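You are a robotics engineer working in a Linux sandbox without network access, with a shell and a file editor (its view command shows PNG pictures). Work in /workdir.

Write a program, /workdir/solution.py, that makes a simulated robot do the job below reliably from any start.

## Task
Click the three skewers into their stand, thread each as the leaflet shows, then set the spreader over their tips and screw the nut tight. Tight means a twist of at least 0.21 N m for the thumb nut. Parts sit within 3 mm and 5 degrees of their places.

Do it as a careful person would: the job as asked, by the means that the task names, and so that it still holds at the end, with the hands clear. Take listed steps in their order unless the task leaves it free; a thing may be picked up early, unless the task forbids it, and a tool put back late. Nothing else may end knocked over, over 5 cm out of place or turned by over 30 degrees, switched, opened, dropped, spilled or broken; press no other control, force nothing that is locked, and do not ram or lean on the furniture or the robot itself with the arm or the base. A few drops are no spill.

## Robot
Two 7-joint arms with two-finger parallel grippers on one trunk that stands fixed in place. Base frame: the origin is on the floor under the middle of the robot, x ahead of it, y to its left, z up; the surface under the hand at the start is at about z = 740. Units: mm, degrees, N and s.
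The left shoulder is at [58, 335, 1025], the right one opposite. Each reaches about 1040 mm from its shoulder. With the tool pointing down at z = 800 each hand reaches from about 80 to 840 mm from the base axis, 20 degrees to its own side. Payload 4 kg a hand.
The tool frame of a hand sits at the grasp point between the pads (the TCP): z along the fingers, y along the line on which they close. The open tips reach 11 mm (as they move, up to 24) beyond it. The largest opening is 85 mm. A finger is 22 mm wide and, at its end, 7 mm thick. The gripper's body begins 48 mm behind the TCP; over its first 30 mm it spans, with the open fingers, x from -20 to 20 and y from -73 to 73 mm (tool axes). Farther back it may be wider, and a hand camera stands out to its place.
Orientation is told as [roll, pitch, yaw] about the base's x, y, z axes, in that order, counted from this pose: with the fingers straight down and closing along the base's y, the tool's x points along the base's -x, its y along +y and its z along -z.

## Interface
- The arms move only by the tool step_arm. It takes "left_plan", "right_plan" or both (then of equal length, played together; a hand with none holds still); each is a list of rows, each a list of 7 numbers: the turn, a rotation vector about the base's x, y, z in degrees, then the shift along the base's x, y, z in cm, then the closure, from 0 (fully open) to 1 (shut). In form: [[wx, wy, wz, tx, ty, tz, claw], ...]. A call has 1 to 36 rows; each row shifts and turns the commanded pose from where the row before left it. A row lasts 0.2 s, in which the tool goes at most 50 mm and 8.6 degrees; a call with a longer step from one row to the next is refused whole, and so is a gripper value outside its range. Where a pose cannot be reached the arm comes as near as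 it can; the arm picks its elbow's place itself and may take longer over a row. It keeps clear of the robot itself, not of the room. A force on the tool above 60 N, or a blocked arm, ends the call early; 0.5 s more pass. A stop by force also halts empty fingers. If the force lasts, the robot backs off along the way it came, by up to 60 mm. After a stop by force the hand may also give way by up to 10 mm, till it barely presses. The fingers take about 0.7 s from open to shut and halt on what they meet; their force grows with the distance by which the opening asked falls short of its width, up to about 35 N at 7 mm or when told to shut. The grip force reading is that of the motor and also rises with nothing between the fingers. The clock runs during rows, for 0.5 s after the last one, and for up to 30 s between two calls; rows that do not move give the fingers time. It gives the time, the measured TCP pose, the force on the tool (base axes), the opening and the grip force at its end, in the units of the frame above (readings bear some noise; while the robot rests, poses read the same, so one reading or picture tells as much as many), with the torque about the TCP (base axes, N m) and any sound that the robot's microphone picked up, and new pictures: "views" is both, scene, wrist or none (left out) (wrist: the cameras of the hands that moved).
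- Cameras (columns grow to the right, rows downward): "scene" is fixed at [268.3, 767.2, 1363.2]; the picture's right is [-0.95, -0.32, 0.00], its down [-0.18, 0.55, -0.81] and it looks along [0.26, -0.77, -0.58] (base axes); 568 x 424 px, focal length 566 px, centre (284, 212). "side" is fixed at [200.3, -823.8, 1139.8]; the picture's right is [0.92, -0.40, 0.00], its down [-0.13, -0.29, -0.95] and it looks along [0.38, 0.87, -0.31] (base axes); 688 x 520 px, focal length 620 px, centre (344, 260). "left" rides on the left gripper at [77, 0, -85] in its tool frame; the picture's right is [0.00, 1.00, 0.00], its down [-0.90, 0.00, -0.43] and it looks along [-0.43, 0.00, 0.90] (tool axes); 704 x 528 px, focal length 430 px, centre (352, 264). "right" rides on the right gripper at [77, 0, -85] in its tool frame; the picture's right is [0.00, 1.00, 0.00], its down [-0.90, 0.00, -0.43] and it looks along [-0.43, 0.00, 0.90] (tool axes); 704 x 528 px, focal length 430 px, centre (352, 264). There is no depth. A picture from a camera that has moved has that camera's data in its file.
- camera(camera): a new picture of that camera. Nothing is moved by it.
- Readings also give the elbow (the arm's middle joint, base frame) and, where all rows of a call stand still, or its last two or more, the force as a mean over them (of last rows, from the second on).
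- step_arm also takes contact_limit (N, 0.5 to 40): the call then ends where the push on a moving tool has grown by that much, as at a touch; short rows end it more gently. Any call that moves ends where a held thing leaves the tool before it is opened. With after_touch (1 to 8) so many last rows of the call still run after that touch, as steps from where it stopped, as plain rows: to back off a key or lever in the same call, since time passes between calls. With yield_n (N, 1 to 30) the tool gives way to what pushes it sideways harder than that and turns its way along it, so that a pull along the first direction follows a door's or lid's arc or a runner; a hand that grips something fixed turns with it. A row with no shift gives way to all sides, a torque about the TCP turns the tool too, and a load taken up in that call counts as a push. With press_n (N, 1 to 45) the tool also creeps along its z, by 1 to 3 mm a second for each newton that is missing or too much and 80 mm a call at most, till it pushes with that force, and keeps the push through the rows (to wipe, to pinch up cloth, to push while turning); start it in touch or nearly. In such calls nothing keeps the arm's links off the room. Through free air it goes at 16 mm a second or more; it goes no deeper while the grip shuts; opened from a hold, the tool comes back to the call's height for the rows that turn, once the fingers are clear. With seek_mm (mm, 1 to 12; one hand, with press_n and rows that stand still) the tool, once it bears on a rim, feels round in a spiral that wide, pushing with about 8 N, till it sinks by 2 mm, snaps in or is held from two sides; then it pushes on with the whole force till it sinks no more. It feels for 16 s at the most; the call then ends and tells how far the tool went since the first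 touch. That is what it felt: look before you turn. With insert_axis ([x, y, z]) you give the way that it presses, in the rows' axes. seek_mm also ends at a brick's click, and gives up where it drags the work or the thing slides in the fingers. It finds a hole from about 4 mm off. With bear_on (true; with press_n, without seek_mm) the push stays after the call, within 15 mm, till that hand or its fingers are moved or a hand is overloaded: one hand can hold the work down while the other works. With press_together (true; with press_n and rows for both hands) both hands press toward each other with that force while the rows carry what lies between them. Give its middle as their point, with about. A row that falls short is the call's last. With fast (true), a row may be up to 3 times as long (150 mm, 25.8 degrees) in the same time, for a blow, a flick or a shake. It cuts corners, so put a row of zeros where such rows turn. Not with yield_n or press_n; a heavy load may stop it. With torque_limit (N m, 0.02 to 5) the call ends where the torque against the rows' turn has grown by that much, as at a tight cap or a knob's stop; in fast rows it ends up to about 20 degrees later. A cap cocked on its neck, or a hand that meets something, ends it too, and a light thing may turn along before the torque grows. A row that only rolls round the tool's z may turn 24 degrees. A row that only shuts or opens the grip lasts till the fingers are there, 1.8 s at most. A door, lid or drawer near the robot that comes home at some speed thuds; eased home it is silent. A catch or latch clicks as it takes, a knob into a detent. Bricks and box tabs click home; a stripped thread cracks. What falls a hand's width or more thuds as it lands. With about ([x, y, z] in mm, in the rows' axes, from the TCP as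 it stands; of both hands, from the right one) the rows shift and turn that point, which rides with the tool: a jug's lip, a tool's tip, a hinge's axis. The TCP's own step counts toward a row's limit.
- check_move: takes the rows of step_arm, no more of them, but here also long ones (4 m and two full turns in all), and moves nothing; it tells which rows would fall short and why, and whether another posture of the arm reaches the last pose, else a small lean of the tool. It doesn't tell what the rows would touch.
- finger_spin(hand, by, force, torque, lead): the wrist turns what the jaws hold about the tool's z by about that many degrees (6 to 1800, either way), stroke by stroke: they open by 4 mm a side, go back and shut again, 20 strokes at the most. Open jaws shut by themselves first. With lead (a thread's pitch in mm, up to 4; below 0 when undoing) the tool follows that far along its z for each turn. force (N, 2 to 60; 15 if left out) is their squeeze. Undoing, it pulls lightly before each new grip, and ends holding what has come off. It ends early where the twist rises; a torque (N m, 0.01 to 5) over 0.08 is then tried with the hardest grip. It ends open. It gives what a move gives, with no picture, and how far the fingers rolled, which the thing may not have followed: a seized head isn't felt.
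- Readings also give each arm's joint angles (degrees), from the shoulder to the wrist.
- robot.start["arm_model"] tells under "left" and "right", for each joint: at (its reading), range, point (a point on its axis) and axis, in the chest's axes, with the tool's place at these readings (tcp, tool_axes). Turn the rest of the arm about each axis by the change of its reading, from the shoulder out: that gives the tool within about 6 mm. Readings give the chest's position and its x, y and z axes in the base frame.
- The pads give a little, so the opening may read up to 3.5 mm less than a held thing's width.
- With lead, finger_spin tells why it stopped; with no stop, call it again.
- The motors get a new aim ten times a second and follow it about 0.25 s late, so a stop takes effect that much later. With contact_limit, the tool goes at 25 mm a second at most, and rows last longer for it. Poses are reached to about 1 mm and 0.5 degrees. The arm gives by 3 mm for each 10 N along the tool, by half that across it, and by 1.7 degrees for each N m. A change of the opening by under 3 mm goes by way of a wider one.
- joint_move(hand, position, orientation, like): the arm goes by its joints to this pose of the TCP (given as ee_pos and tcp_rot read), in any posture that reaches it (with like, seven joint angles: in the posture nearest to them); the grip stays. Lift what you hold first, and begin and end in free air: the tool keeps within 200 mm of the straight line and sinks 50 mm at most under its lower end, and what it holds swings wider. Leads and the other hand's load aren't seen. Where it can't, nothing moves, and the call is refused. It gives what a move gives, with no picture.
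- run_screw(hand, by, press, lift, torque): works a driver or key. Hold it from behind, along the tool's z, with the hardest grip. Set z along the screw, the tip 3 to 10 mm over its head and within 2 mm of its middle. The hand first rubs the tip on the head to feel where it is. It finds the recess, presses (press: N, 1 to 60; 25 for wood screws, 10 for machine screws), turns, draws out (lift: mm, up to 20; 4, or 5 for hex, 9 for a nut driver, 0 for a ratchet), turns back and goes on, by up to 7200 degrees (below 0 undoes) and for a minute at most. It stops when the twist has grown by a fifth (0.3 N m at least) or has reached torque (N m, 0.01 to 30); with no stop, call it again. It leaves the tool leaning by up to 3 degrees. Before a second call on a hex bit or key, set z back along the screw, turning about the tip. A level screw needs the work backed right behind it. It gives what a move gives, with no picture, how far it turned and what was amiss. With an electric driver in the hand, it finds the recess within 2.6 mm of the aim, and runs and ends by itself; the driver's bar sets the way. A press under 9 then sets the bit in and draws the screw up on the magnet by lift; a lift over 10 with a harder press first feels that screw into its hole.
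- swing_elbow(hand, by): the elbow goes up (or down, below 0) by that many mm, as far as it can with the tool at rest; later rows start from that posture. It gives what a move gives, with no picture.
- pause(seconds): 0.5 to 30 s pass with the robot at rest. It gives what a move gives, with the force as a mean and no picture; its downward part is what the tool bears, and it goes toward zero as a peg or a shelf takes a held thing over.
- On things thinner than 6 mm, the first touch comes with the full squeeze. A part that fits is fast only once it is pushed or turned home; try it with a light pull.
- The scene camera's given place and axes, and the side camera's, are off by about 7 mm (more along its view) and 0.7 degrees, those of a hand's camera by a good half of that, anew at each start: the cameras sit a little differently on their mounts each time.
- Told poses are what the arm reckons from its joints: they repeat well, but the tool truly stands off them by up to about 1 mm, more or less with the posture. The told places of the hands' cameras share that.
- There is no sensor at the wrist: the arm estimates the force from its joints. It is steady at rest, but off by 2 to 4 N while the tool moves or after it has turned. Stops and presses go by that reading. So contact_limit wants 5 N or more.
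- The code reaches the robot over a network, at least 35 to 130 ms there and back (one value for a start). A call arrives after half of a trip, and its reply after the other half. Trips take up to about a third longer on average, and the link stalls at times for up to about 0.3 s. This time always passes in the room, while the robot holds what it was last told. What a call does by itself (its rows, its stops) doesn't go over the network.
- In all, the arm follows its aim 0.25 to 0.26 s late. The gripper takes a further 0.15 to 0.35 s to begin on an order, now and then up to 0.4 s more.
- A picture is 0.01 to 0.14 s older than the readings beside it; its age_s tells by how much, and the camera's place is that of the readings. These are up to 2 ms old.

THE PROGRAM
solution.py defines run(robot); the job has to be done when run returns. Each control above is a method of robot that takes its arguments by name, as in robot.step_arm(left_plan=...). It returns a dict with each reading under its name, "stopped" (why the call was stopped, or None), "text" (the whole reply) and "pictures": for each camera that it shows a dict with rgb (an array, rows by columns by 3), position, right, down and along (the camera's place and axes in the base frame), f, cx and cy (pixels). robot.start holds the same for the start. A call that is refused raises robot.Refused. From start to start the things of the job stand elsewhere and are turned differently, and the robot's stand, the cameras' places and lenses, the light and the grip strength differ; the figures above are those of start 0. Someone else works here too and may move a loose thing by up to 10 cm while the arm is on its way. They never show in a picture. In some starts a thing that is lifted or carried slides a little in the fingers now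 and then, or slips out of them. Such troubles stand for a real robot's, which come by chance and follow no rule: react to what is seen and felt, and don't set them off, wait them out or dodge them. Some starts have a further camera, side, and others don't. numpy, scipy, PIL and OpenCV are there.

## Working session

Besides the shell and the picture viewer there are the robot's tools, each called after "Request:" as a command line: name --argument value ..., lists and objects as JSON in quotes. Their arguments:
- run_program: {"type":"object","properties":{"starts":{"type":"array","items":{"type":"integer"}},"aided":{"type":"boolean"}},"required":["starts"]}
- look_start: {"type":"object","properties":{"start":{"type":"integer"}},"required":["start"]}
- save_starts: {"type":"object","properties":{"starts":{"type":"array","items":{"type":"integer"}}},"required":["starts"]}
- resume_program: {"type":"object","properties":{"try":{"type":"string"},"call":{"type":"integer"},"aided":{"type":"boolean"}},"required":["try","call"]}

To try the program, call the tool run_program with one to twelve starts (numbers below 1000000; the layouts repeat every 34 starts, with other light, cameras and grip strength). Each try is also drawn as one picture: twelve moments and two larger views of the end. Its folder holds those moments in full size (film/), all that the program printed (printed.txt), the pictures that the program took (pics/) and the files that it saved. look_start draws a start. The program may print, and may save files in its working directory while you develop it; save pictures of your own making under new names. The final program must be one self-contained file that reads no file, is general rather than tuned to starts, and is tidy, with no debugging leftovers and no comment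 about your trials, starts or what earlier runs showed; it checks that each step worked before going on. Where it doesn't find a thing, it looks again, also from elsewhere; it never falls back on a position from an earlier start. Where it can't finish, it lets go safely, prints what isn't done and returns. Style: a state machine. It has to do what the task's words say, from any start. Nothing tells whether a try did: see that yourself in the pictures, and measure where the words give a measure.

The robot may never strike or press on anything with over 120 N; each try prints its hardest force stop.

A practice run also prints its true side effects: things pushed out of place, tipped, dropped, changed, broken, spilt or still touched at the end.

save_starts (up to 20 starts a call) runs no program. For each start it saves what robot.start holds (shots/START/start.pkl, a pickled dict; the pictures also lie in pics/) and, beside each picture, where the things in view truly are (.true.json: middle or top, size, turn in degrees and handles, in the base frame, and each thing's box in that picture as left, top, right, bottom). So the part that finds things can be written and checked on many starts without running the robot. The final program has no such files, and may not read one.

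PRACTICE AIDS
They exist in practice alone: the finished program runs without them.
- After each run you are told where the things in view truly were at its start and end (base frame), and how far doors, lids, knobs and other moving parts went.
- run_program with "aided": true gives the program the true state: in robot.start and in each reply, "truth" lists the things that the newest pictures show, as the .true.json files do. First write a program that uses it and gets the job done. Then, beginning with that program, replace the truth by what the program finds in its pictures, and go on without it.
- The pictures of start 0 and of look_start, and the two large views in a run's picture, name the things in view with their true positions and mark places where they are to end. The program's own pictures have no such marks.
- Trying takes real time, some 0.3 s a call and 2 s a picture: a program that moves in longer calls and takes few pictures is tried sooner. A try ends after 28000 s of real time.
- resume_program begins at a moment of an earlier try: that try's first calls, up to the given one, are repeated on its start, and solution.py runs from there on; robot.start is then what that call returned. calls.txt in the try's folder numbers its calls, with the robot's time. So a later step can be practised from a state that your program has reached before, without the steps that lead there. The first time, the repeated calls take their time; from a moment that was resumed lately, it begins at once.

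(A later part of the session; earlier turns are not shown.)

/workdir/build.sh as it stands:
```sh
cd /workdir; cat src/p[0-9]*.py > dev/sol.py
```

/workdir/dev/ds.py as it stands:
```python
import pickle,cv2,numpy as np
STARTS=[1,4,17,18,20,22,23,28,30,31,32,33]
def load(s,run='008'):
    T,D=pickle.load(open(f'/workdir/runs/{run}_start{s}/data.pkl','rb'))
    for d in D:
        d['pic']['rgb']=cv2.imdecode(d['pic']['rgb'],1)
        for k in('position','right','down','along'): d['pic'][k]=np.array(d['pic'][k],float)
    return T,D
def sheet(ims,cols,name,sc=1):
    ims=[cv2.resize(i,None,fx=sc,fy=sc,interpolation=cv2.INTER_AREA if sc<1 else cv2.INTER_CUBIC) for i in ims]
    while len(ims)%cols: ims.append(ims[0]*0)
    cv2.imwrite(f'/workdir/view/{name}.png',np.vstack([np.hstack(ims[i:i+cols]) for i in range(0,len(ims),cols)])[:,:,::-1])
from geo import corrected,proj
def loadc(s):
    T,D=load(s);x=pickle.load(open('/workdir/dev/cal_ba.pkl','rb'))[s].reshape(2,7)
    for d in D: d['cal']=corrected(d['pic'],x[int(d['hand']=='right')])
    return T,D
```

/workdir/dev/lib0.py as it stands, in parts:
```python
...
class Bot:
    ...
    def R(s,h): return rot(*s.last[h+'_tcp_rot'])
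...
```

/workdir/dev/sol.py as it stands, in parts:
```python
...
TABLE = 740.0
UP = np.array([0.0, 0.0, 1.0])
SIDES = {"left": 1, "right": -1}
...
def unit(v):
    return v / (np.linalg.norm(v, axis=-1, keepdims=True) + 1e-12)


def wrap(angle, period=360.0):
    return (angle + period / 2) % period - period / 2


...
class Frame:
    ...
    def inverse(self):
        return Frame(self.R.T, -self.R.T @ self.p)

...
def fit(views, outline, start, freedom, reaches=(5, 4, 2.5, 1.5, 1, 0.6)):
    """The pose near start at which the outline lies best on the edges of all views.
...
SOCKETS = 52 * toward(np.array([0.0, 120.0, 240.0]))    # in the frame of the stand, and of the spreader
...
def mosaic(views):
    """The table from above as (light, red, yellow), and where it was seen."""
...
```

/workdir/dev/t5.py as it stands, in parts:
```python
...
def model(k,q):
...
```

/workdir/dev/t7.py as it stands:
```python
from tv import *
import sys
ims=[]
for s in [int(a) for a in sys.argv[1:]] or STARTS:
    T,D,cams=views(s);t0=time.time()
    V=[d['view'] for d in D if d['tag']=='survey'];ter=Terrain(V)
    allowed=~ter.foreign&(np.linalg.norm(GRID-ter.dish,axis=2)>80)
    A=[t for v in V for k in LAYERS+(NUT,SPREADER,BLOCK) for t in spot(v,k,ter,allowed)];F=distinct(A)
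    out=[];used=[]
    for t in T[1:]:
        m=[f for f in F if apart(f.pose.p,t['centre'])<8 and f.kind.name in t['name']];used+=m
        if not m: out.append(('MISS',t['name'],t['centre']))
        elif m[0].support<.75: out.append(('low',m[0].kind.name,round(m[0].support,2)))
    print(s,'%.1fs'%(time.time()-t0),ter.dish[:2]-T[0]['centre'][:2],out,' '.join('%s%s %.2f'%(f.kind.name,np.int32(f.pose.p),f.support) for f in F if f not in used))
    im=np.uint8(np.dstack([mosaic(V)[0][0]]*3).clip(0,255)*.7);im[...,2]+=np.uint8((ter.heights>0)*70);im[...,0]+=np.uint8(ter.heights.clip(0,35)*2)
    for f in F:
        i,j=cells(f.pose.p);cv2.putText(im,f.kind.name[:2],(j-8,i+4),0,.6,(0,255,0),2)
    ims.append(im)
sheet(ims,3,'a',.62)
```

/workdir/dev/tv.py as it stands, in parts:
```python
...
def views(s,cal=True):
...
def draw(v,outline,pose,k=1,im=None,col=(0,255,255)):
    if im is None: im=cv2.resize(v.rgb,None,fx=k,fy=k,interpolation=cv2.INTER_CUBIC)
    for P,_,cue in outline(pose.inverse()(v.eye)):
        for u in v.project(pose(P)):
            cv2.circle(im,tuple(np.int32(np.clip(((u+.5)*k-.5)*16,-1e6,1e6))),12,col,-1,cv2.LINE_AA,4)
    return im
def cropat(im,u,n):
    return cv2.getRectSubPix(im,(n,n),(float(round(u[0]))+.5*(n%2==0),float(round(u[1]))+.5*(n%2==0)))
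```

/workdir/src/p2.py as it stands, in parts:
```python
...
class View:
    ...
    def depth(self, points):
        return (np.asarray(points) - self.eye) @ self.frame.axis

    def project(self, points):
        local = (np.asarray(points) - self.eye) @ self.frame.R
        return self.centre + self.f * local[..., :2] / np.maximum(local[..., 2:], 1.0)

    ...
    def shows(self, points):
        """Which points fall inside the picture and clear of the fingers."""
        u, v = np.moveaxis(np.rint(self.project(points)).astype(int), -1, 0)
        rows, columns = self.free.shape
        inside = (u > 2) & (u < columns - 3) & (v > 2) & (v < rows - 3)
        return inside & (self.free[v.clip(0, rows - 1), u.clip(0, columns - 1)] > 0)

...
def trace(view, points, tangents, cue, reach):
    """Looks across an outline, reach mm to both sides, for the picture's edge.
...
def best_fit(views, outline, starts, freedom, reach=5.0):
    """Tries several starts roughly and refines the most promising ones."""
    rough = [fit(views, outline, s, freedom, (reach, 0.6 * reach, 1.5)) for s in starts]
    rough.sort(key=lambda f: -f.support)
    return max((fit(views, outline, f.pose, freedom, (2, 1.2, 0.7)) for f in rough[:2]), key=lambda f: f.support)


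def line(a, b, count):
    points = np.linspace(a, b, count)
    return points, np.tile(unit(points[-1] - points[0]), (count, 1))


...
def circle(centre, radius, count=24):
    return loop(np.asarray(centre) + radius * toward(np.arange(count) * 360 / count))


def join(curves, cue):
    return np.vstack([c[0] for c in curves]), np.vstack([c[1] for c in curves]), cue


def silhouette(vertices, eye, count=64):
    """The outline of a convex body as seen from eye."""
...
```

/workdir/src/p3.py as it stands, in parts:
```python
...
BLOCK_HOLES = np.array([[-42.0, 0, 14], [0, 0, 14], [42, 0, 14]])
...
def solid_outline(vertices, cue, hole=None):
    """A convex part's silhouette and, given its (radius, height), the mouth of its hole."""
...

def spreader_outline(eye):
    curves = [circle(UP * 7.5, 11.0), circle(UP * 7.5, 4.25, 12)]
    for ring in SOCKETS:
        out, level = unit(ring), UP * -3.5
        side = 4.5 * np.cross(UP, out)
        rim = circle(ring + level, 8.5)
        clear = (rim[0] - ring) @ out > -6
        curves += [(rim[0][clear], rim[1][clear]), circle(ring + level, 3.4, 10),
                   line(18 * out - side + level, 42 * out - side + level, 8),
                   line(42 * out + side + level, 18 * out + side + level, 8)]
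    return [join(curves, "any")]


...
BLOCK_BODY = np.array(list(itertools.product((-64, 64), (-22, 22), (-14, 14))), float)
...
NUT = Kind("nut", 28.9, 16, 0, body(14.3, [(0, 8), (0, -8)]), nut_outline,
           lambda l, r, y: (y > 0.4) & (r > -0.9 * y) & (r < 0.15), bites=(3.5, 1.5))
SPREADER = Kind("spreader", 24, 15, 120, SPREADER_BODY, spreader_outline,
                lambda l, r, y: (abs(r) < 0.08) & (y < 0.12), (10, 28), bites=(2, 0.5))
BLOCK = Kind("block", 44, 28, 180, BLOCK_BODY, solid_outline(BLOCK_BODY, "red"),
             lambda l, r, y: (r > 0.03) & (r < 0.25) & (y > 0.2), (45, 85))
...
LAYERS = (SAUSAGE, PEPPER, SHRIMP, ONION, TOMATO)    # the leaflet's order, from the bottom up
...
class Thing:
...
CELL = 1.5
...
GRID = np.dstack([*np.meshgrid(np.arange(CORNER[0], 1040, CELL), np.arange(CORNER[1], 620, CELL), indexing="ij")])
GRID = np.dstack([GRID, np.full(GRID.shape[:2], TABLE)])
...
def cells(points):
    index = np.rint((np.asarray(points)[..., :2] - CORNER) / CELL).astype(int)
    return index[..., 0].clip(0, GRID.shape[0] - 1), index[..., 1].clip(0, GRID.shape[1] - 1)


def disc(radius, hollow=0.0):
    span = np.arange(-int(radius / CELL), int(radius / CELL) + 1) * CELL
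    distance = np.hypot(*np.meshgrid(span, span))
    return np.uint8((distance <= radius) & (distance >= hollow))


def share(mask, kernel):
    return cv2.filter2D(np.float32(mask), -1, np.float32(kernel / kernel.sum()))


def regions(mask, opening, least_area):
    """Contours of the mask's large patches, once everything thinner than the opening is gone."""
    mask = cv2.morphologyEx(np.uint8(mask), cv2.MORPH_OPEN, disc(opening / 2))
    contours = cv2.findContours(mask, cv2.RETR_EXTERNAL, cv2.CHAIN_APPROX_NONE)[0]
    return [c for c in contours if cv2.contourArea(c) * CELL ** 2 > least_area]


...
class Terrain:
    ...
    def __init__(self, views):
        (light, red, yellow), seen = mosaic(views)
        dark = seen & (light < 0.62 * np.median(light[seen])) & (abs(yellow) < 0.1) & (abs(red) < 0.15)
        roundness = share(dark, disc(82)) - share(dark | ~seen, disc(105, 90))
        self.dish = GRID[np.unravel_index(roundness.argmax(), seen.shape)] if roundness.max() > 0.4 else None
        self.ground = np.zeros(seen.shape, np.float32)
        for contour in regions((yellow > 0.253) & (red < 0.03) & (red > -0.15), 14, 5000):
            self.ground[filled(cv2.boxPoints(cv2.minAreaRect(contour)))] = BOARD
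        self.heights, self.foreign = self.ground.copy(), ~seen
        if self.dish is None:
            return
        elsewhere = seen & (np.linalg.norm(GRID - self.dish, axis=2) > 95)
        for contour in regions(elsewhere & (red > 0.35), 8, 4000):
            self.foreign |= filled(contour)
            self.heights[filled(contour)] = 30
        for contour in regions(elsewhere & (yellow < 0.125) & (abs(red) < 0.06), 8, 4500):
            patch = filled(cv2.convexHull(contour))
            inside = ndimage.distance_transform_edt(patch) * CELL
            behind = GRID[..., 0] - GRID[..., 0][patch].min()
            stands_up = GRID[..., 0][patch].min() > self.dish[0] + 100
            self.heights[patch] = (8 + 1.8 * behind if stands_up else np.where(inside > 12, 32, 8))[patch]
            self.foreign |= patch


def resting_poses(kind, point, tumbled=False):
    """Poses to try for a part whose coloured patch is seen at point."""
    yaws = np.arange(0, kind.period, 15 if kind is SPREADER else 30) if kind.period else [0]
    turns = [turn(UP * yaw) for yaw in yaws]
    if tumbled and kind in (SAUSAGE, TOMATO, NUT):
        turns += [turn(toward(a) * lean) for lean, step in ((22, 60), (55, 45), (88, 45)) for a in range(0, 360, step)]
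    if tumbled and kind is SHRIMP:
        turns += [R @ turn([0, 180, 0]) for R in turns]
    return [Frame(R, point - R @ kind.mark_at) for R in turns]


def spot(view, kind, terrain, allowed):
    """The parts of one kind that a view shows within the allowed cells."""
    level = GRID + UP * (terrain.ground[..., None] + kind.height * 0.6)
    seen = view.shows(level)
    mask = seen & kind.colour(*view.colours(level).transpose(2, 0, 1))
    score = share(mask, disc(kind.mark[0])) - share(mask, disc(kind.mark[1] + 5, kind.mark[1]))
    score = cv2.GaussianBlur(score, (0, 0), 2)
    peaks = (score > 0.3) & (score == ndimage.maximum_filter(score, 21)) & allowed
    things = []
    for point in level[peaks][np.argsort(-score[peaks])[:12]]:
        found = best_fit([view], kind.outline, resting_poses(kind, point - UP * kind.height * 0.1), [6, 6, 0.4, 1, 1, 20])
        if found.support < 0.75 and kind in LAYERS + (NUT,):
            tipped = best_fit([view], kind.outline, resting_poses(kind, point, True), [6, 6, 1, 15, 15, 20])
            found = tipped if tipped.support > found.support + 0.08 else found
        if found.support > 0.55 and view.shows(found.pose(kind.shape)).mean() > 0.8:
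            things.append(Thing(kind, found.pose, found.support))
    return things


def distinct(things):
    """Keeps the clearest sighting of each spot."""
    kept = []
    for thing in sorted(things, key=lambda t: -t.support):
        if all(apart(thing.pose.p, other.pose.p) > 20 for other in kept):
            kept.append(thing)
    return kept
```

View /workdir/view/a.png

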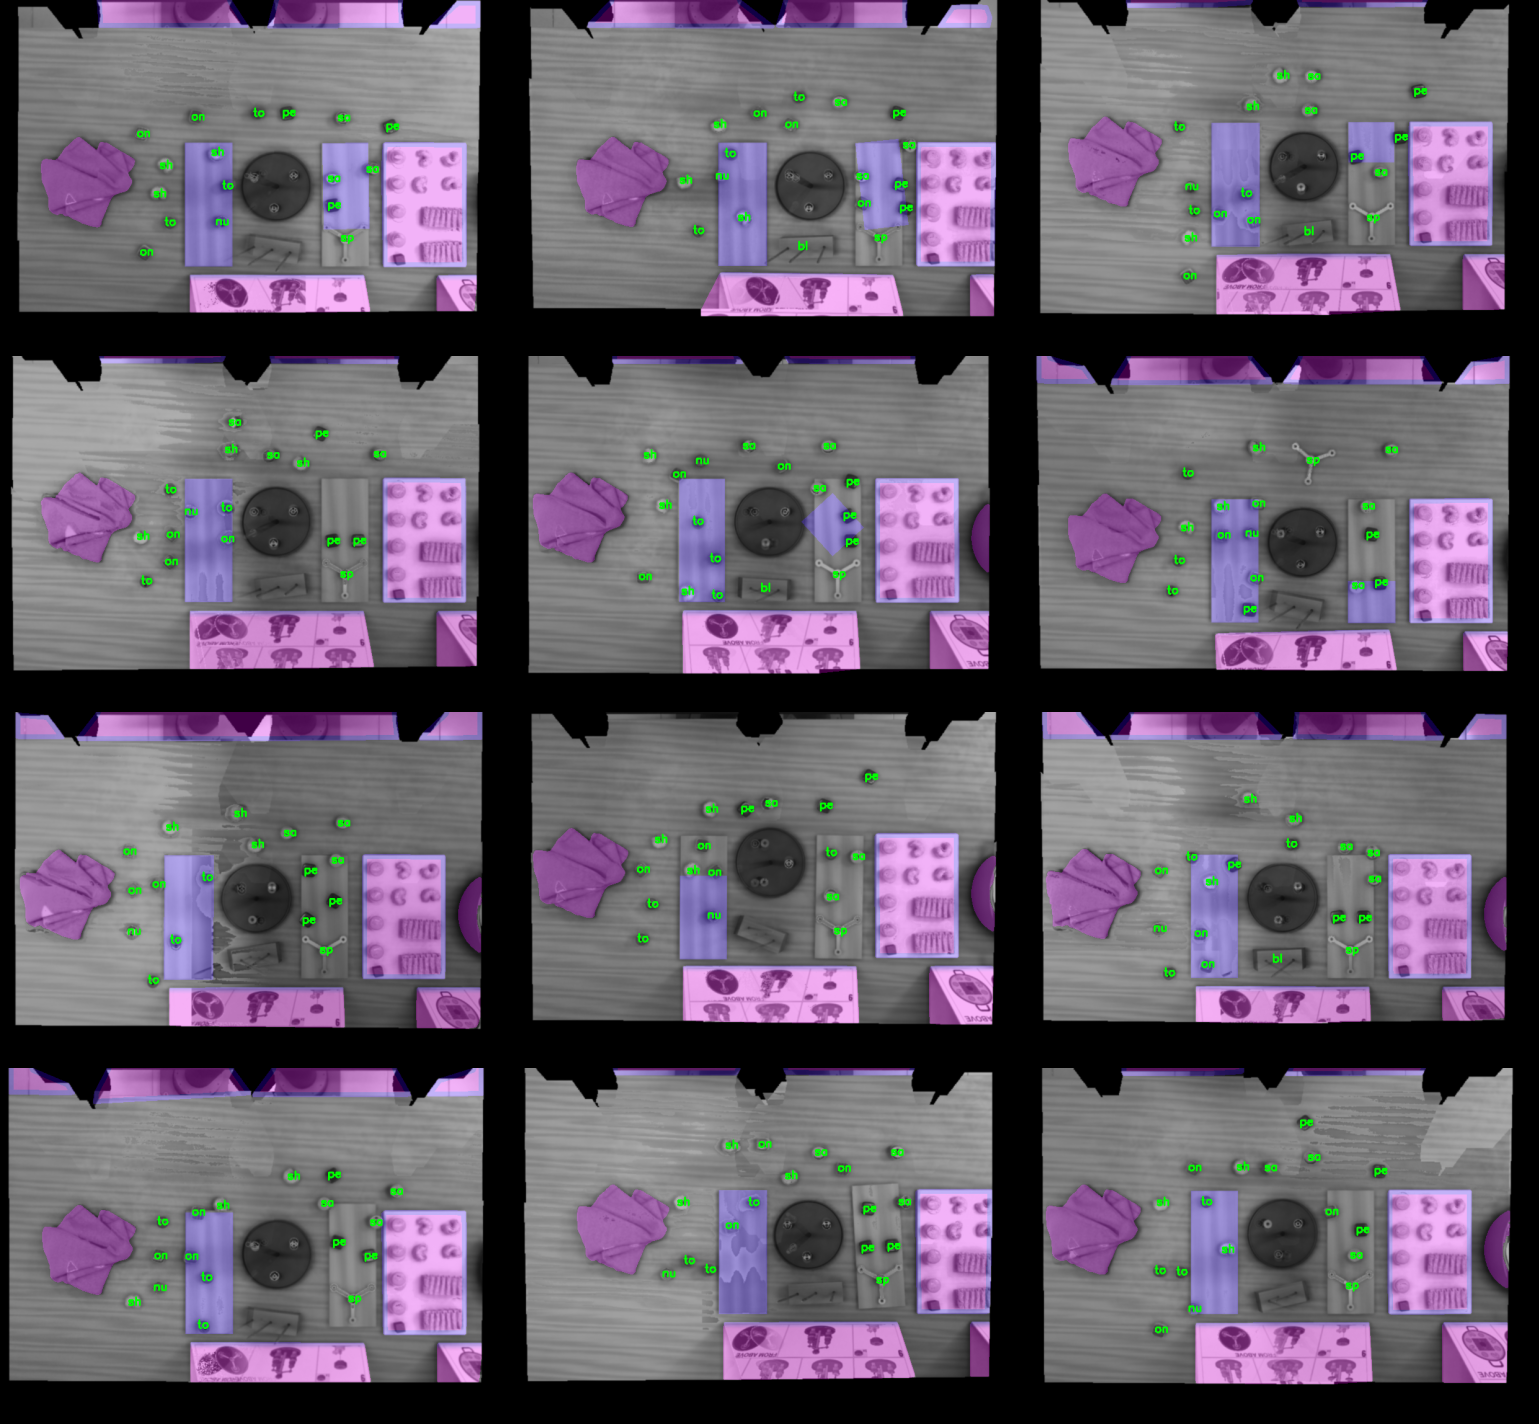

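```bash
cd /workdir && python - <<'E'
s=open('src/p3.py').read()
s=s.replace('''        for contour in regions((yellow > 0.253) & (red < 0.03) & (red > -0.15), 14, 5000):
''','''        wood = cv2.erode(np.uint8((yellow > 0.16) & (yellow < 0.37) & (abs(red + 0.02) < 0.05)), disc(3))
        nearest_wood = tuple(ndimage.distance_transform_edt(wood == 0, return_indices=True)[1])
        for contour in regions(yellow[nearest_wood] > 0.253, 24, 5000):
''')
i=s.index('def spot(');j=s.index('def distinct')
s=s[:i]+'''def spot(view, kinds, terrain, allowed):
    """The parts of these kinds that a view shows within the allowed cells."""
    rows, columns = np.nonzero(allowed[::8, ::8] & view.shows(GRID[::8, ::8]))
    if not len(rows):
        return []
    window = tuple(slice(max(8 * i.min() - 60, 0), 8 * i.max() + 60) for i in (rows, columns))
    level = GRID[window] + UP * 14
    seen, colours = view.shows(level), view.colours(level).transpose(2, 0, 1)
    things = []
    for kind in kinds:
        mask = seen & kind.colour(*colours)
        score = share(mask, disc(kind.mark[0])) - share(mask, disc(kind.mark[1] + 5, kind.mark[1]))
        score = cv2.GaussianBlur(score, (0, 0), 2)
        peaks = (score > 0.3) & (score == ndimage.maximum_filter(score, 21)) & allowed[window]
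        for point in level[peaks][np.argsort(-score[peaks])[:12]]:
            height = TABLE + terrain.ground[cells(point)] + kind.height / 2
            point = view.eye + (point - view.eye) * (height - view.eye[2]) / (point[2] - view.eye[2])
            found = best_fit([view], kind.outline, resting_poses(kind, point), [6, 6, 0.4, 1, 1, 20], 0.2 * kind.mark[1])
            if found.support < 0.75 and kind in LAYERS + (NUT,):
                tipped = best_fit([view], kind.outline, resting_poses(kind, point, True), [6, 6, 1, 15, 15, 20])
                found = tipped if tipped.support > found.support + 0.08 else found
            if found.support > 0.55 and view.shows(found.pose(kind.shape)).mean() > 0.8:
                things.append(Thing(kind, found.pose, found.support))
    return things


'''+s[j:]
s=s.replace('''def spreader_outline''','''def block_outline(eye):
    return [(*silhouette(BLOCK_BODY[1::2], eye), "any"), join([circle(hole, 3.3, 8) for hole in BLOCK_HOLES], "dark")]


def spreader_outline''').replace('solid_outline(BLOCK_BODY, "red")','block_outline').replace("15 if kind is SPREADER else 30","15 if kind in (SPREADER, BLOCK) else 30")
open('src/p3.py','w').write(s)
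s=open('dev/t7.py').read()
s=s.replace("for k in LAYERS+(NUT,SPREADER,BLOCK) for t in spot(v,k,ter,allowed)]","for t in spot(v,LAYERS+(NUT,SPREADER,BLOCK),ter,allowed)]")
s=s.replace("    ims.append(im)","    ims.append(im);pickle.dump((ter,[(f.kind.name,f.pose) for f in F]),open(f'cache/sv{s}.pkl','wb'))\n    print('     ',[np.r_[np.array(r[1])*CELL,r[2]].round(1) for r in map(cv2.minAreaRect,regions(ter.ground>0,2,10))])")
open('dev/t7.py','w').write(s)
E
sh build.sh; cd dev; python t7.py; cat > t8.py <<'E'
from tv import *
ims=[]
K={k.name:k for k in LAYERS+(NUT,SPREADER,BLOCK)}
for s in (4,18,22):
    T,D,cams=views(s);ter,F=pickle.load(open(f'cache/sv{s}.pkl','rb'))
    for n in('block','spreader','nut'):
        p=[p for k,p in F if k==n][0];k=K[n]
        V=sorted([d['view'] for d in D if d['view'].shows(p(k.shape)).all()],key=lambda v:np.linalg.norm(v.eye-p.p))
        f=fit(V,k.outline,p,[3,3,3,.1,.1,5]);print(n,f.pose.p,np.array(f.supports));v=V[0]
        z=v.depth(p.p)/430*(3.3 if n!='nut' else 9)
        ims.append(cropat(draw(v,k.outline,f.pose,z),v.project(f.pose.p)*z,480))
sheet(ims,3,'a')
E
python t8.py
```

```text
1 8.9s [-2.5 -2.5] [] spreader[755 214 753] 0.96 nut[716 -87 753] 0.93
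      [array([172.5, 300. ,  90. ]), array([297., 114.,  90.]), array([115.5, 298.5,   0. ])]
4 8.8s [-4.  -1.5] [] spreader[754 265 747] 0.94 nut[ 605 -119  753] 0.94
      [array([ 95.1, 229.2,  33.5]), array([297., 117.,  90.]), array([121.3,  81.7,  46. ])]
17 7.0s [-3.5 -1. ] [('low', 'shrimp', 0.7)] spreader[706 215 747] 0.93 nut[ 631 -223  747] 0.88
      [array([211.5, 105. ,  90. ]), array([ 91.2, 156.3,  39.8]), array([298.5, 115.5,  90. ])]
18 6.8s [-3.5 -1. ] [('low', 'shrimp', 0.71)] nut[ 556 -161  753] 0.94 spreader[707 214 747] 0.93 block[732  61 753] 0.58
      [array([219.7, 305.7,  84.6]), array([297., 117.,  90.])]
20 6.0s [-2.  -0.5] [] nut[ 433 -167  748] 0.98 spreader[707 164 747] 0.93 block[738 -15 754] 0.61
      [array([216.9, 304.5,  84.3]), array([298.5, 109.5,  90. ])]
22 7.6s [-2.5 -2.5] [] nut[608 -81 748] 0.97 spreader[431  70 747] 0.96 block[779  34 753] 0.58
      [array([175.5, 295.5,  90. ]), array([ 99., 114.,  90.]), array([198., 114.,  90.])]
23 8.2s [-1.  1.] [] spreader[755 164 753] 0.96 nut[ 711 -299  747] 0.80 block[767  -4 753] 0.57
      [array([111.,  84.,  90.]), array([114. ,  58.5,  90. ]), array([172.5, 291. ,  90. ]), array([ 79.5, 114. ,  90. ]), array([133.5, 109.5,  90. ]), array([301.8, 122.8,  88.9])]
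28 10.0s [-3.5  0.5] [] nut[ 672 -139  753] 0.94 spreader[709 167 747] 0.93 block[714 -20 753] 0.61
      [array([ 82.7, 146.4,  45. ]), array([196.5, 112.5,  90. ])]
30 9.7s [-2.5 -0.5] [] nut[ 703 -299  747] 0.92 spreader[755 164 747] 0.92 block[774  -7 753] 0.59
      [array([141., 174.,  -0.]), array([142.5, 112.5,  90. ])]
31 8.7s [-2.5 -1. ] [] nut[ 710 -237  747] 0.95 spreader[737 232 747] 0.85
      [array([377.5, 178.7,   0.7]), array([301.5, 114. ,  90. ])]
32 9.0s [-4.5 -2.5] [('low', 'shrimp', 0.72)] spreader[692 269 747] 0.95 nut[ 678 -248  747] 0.90
      [array([107.5, 281.5,  33.9]), array([298.5, 115.5,  90. ])]
33 7.8s [-2.  -0.5] [] spreader[706 164 747] 0.94 nut[ 762 -216  753] 0.90 block[727   0 753] 0.61
      [array([ 81.7, 211.1,  45. ]), array([297. , 112.5,  90. ])]Traceback (most recent call last):
  File "/workdir/dev/t8.py", line 7, in <module>
    p=[p for k,p in F if k==n][0];k=K[n]
      ~~~~~~~~~~~~~~~~~~~~~~~~^^^
IndexError: list index out of range
```

View /workdir/view/a.png

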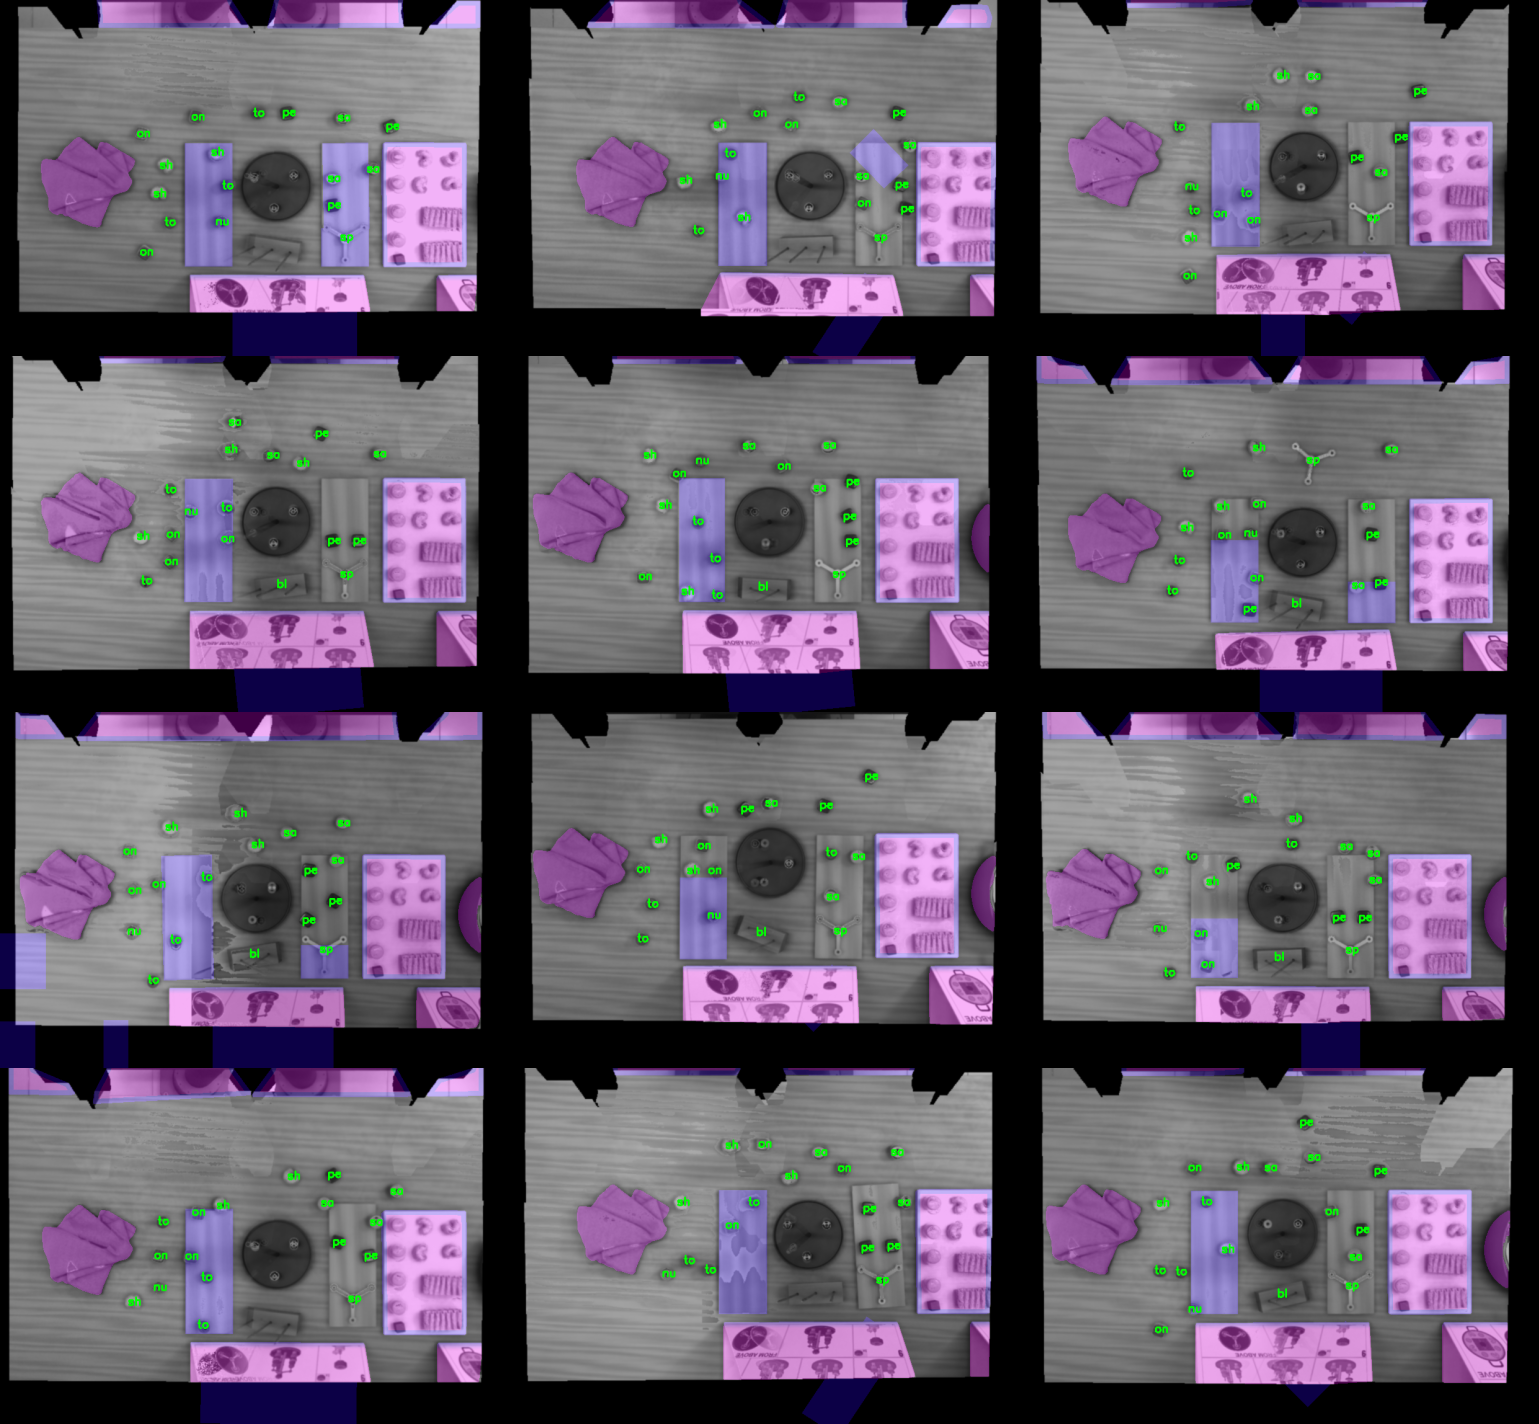

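```bash
cd /workdir/dev; sed -i 's/for s in (4,18,22)/for s in (30,18,22)/' t8.py; python t8.py; python -c "
from tv import *
for s in STARTS:
    T,D,cams=views(s);(l,r,y),seen=mosaic([d['view'] for d in D if d['tag']=='survey']);S=np.array(T[0]['centre'])
    d=GRID-S;o=[]
    for m in((abs(d[...,0]-60)<100)&(abs(d[...,1]-165)<40),(abs(d[...,0]-60)<100)&(abs(d[...,1]+160)<40),(abs(d[...,0]+170)<50)&(abs(d[...,1])<300)):
        o+=[np.percentile(y[m],[25,50,75]),np.percentile(r[m],[25,75])]
    print(s,*o)
"
```

```text
block [774.01  -7.4  753.98] [0.36 0.39 0.42 0.53 0.42]
spreader [754.67 165.22 751.64] [0.87 0.9  0.7  0.87 0.54]
nut [ 705.7  -300.36  747.22] [0.8  0.96 0.93 0.77 0.35 0.6 ]
block [733.82  62.14 756.71] [0.4  0.39 0.56 0.52]
spreader [705.94 214.02 752.89] [0.95 0.87 0.93 0.62 0.54]
nut [ 557.45 -162.22  752.79] [0.74 0.88 0.86 0.87 0.4  0.91 0.88 0.72 0.87 0.29]
block [779.36  34.81 753.35] [0.38 0.43 0.45 0.47 0.56]
spreader [432.7   70.1  746.56] [0.94 0.87 0.44]
nut [609.37 -78.17 752.61] [0.82 0.85 0.66 0.75 0.89 0.75 0.74 0.87 0.72 0.82 0.74 0.33 0.93 0.96]
1 [0.25 0.26 0.27] [-0.01  0.  ] [0.26 0.27 0.28] [-0.02 -0.01] [0.19 0.2  0.2 ] [-0.    0.01]
4 [0.24 0.25 0.26] [-0.02 -0.01] [0.27 0.28 0.29] [-0.03 -0.01] [0.19 0.2  0.2 ] [-0.    0.01]
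17 [0.23 0.25 0.26] [-0.01  0.  ] [0.25 0.27 0.28] [-0.02 -0.  ] [0.19 0.2  0.21] [-0.01  0.01]
18 [0.24 0.25 0.26] [-0.02 -0.  ] [0.25 0.26 0.27] [-0.03 -0.01] [0.19 0.2  0.21] [-0.01  0.01]
20 [0.24 0.26 0.26] [-0.04 -0.  ] [0.25 0.26 0.27] [-0.02 -0.  ] [0.19 0.19 0.2 ] [-0.    0.01]
22 [0.25 0.26 0.27] [-0.02 -0.01] [0.26 0.27 0.28] [-0.02 -0.01] [0.19 0.2  0.2 ] [-0.    0.01]
23 [0.24 0.25 0.26] [-0.02 -0.01] [0.27 0.28 0.29] [-0.01  0.  ] [0.19 0.2  0.22] [-0.    0.01]
28 [0.22 0.25 0.26] [-0.01  0.01] [0.24 0.26 0.27] [-0.02 -0.  ] [0.19 0.19 0.2 ] [-0.    0.01]
30 [0.23 0.25 0.26] [-0.03  0.  ] [0.25 0.26 0.28] [-0.02 -0.  ] [0.19 0.19 0.2 ] [-0.    0.01]
31 [0.24 0.25 0.26] [-0.02 -0.01] [0.25 0.27 0.28] [-0.03 -0.01] [0.19 0.19 0.2 ] [-0.    0.01]
32 [0.22 0.24 0.25] [-0.02 -0.01] [0.27 0.28 0.29] [-0.03 -0.02] [0.19 0.2  0.2 ] [-0.01  0.01]
33 [0.23 0.24 0.25] [-0.01 -0.  ] [0.26 0.27 0.27] [-0.07 -0.01] [0.19 0.2  0.2 ] [-0.01  0.01]
```

View /workdir/view/a.png

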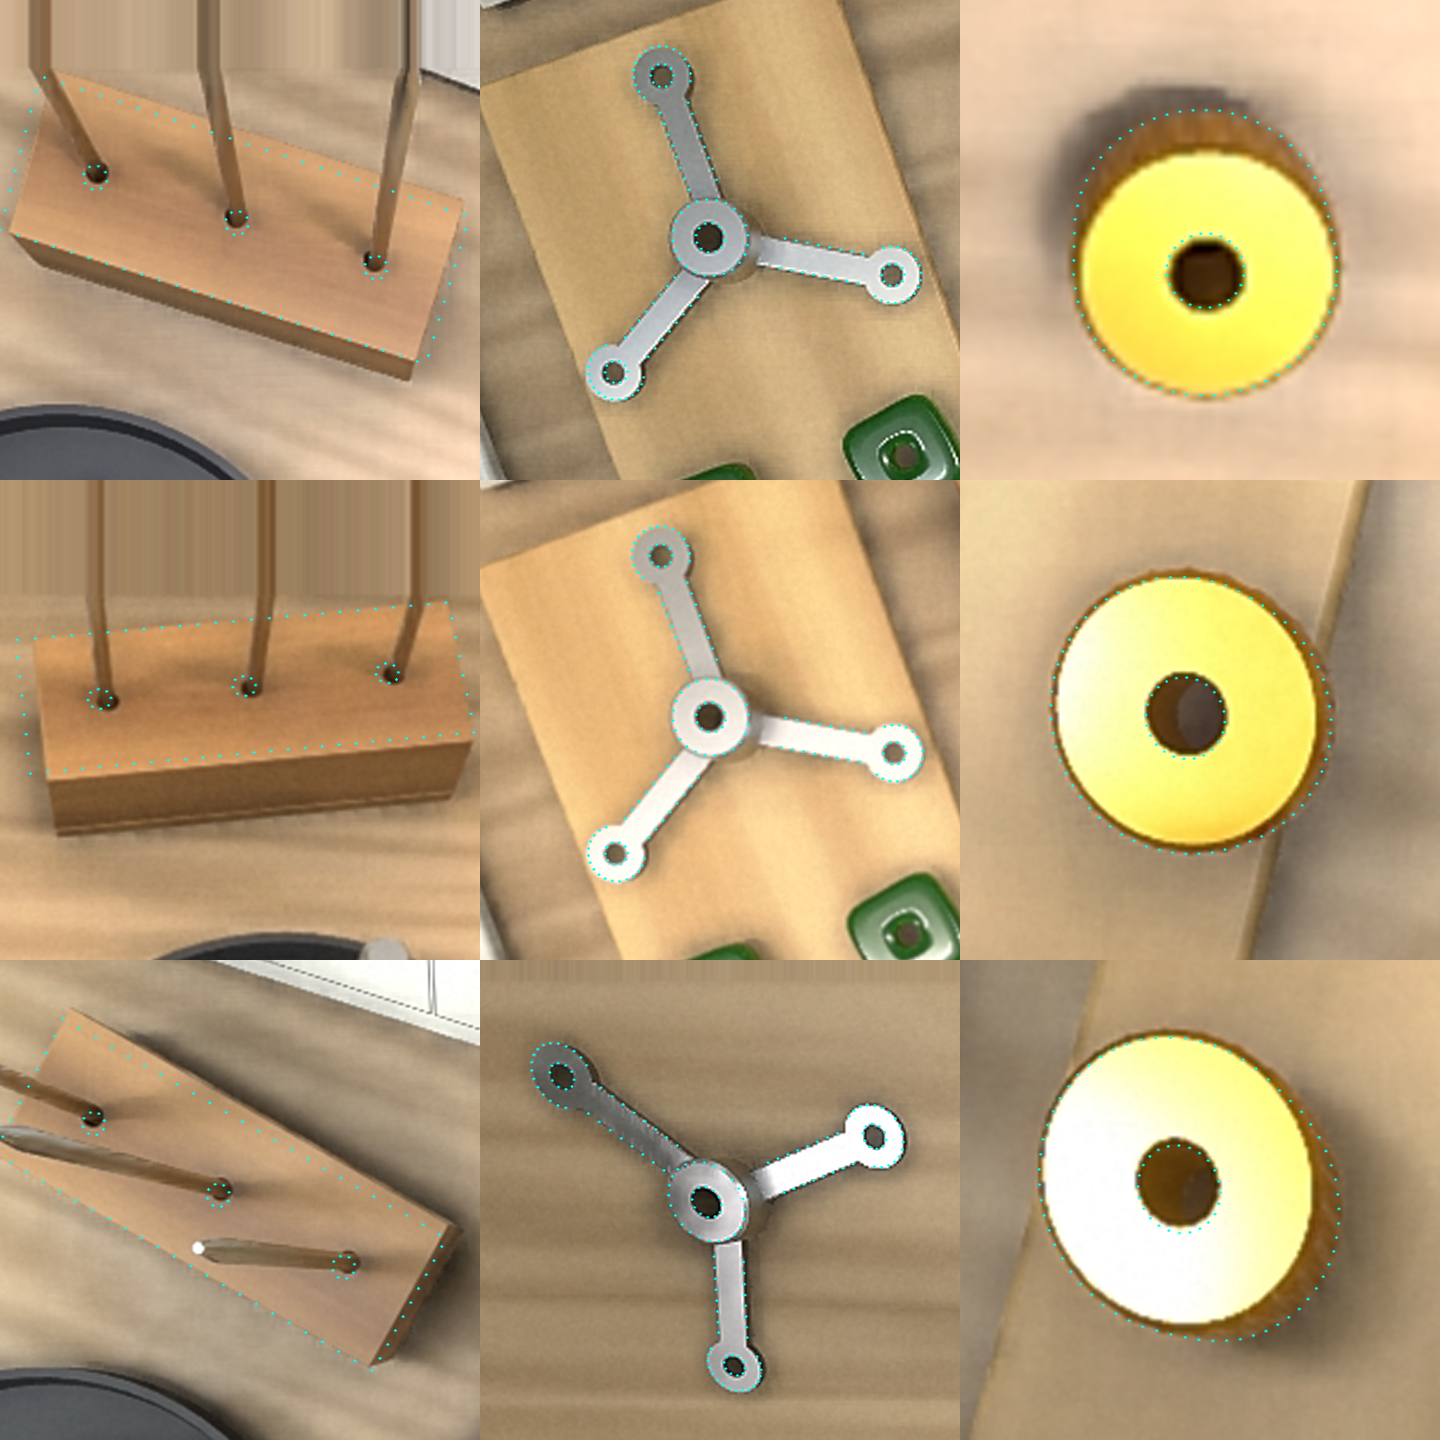

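```bash
cd /workdir/dev; cat >> tv.py <<'E'
def tune(model,q,items,free=[3,3,3,.01,.01,5],reach=1.,n=5,least=.3):
    q=np.array(q,float)
    for it in range(n):
        H=np.eye(len(q))*3;g=np.zeros(len(q));E=[]
        for p,V in items:
            m=model(q);f=fit(V,m,p,free,(4,2,1.5,1,.6));E.append(np.r_[f.pose.p-p.p,wrap(f.pose.yaw-p.yaw),f.support])
            if f.support<least: continue
            J=[];Y=[];ms=[model(q+.02*np.eye(len(q))[i]) for i in range(len(q))]
            for v in V:
                e=f.pose.inverse()(v.eye);ps=[x(e) for x in ms]
                for j,(P,t,c) in enumerate(m(e)):
                    nn,o,st,sz=trace(v,f.pose(P),t@f.pose.R.T,c,reach);w=st.clip(0,1)/(1+(o/.6/reach)**2)*v.shows(f.pose(P))
                    J.append(np.column_stack([np.array([((x[j][0]-P)*(nn@f.pose.R)).sum(1)/.02 for x in ps]).T,nn,np.radians(np.cross(f.pose(P)-f.pose.p,nn))])*w[:,None]);Y.append(o*w)
            J=np.vstack(J);Y=np.concatenate(Y);A,B=J[:,:-6],J[:,-6:];Pj=B@np.linalg.inv(B.T@B+np.diag(1/np.square(free)))
            A=A-Pj@(B.T@A);H+=A.T@A;g+=A.T@Y
        q+=np.linalg.solve(H,g)
    print(len(items),q,'\n   ',np.mean(E,0),np.std(E,0),np.min(E,0)[-1]);return q
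E
cat > t9.py <<'E'
from tv import *
K={k.name:k for k in LAYERS+(NUT,SPREADER,BLOCK)};I={k:[] for k in K}
for s in (18,20,22,23,28,30,33):
    T,D,cams=views(s);ter,F=pickle.load(open(f'cache/sv{s}.pkl','rb'))
    for n in('block','spreader','nut'):
      p=[p for k,p in F if k==n][0];k=K[n]
      if n=='spreader': p.p[2]=747.5 if s==22 else 753.5
      if n=='nut': p.p[2]=754 if s in(18,22,28,33) else 748
      for h in SIDES:
        V=[d['view'] for d in D if d['hand']==h and d['view'].shows(p(k.shape)).all() and np.linalg.norm(d['view'].eye-p.p)<470]
        if len(V)>2: I[n].append((p,V))
    for d in D: d['view'].rgb=None
def block(q):
    B=np.array(list(itertools.product((-q[0],q[0]),(-q[1],q[1]),(14,))))
    return lambda e:[(*silhouette(B,e),'any'),join([circle(h*[q[3]/42,1,1],q[2],8) for h in BLOCK_HOLES],'dark')]
tune(block,tune(block,[62,23,3.3,42],I['block'],reach=3),I['block'])
tune(lambda q:lambda e:[(*circle(UP*8,q[0],40),'any'),(*circle(UP*8,q[1],24),'any')],[13.4,4.2],I['nut'])
def spr(q):
    curves = [circle(UP * 7.5, q[0]), circle(UP * 7.5, q[1], 12)]
    for ring in SOCKETS:
        out, level = unit(ring), UP * q[2]
        side = q[3] * np.cross(UP, out)
        rim = circle(ring + level, q[4])
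        clear = unit(rim[0] - ring-level) @ out > -.72
        curves += [(rim[0][clear], rim[1][clear]), circle(ring + level, q[5], 10),
                   line(18 * out - side + level, 42 * out - side + level, 8),
                   line(42 * out + side + level, 18 * out + side + level, 8)]
    return lambda e:[join(curves, "any")]
tune(spr,[11,4.25,-3.5,4.5,8.5,3.4],I['spreader'])
E
python t9.py
```

```text
numpy/_core/fromnumeric.py:3860: RuntimeWarning: Mean of empty slice.
  return _methods._mean(a, axis=axis, dtype=dtype,
numpy/_core/_methods.py:144: RuntimeWarning: invalid value encountered in scalar divide
  ret = ret.dtype.type(ret / rcount)
numpy/_core/_methods.py:222: RuntimeWarning: Degrees of freedom <= 0 for slice
  ret = _var(a, axis=axis, dtype=dtype, out=out, ddof=ddof,
numpy/_core/_methods.py:180: RuntimeWarning: invalid value encountered in divide
  arrmean = um.true_divide(arrmean, div, out=arrmean,
numpy/_core/_methods.py:214: RuntimeWarning: invalid value encountered in scalar divide
  ret = ret.dtype.type(ret / rcount)
Traceback (most recent call last):
  File "/workdir/dev/t9.py", line 16, in <module>
    tune(block,tune(block,[62,23,3.3,42],I['block'],reach=3),I['block'])
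               ~~~~^^^^^^^^^^^^^^^^^^^^^^^^^^^^^^^^^^^^^^^^^
  File "/workdir/dev/tv.py", line 47, in tune
    print(len(items),q,'\n   ',np.mean(E,0),np.std(E,0),np.min(E,0)[-1]);return q
                                                        ~~~~~~^^^^^
ValueError: zero-size array to reduction operation minimum which has no identity
```

```bash
cd /workdir/dev; sed -i 's/if len(V)>2/if len(V)>=(1 if n=="block" else 2)/' t9.py; python t9.py 2>&1 | tail -12
```

```text
13 [62.21 23.89  3.19 42.26] 
    [ 1.95  0.52 -0.51  0.29  0.85] [1.11 1.42 1.37 1.69 0.07] 0.6830709472185105
13 [62.28 23.89  3.14 42.27] 
    [ 1.98  0.52 -0.56  0.29  0.85] [1.1  1.41 1.37 1.69 0.07] 0.6874643679620978
8 [13.62  4.09] 
    [ 0.53  0.57 -0.53  0.02  0.86] [0.67 1.44 1.26 0.03 0.06] 0.7420649774776175
7 [10.96  4.11 -3.8   4.3   8.51  3.24] 
    [-1.22  0.12 -0.28 -0.06  0.91] [1.01 0.49 0.72 0.09 0.05] 0.8013437356137377
```

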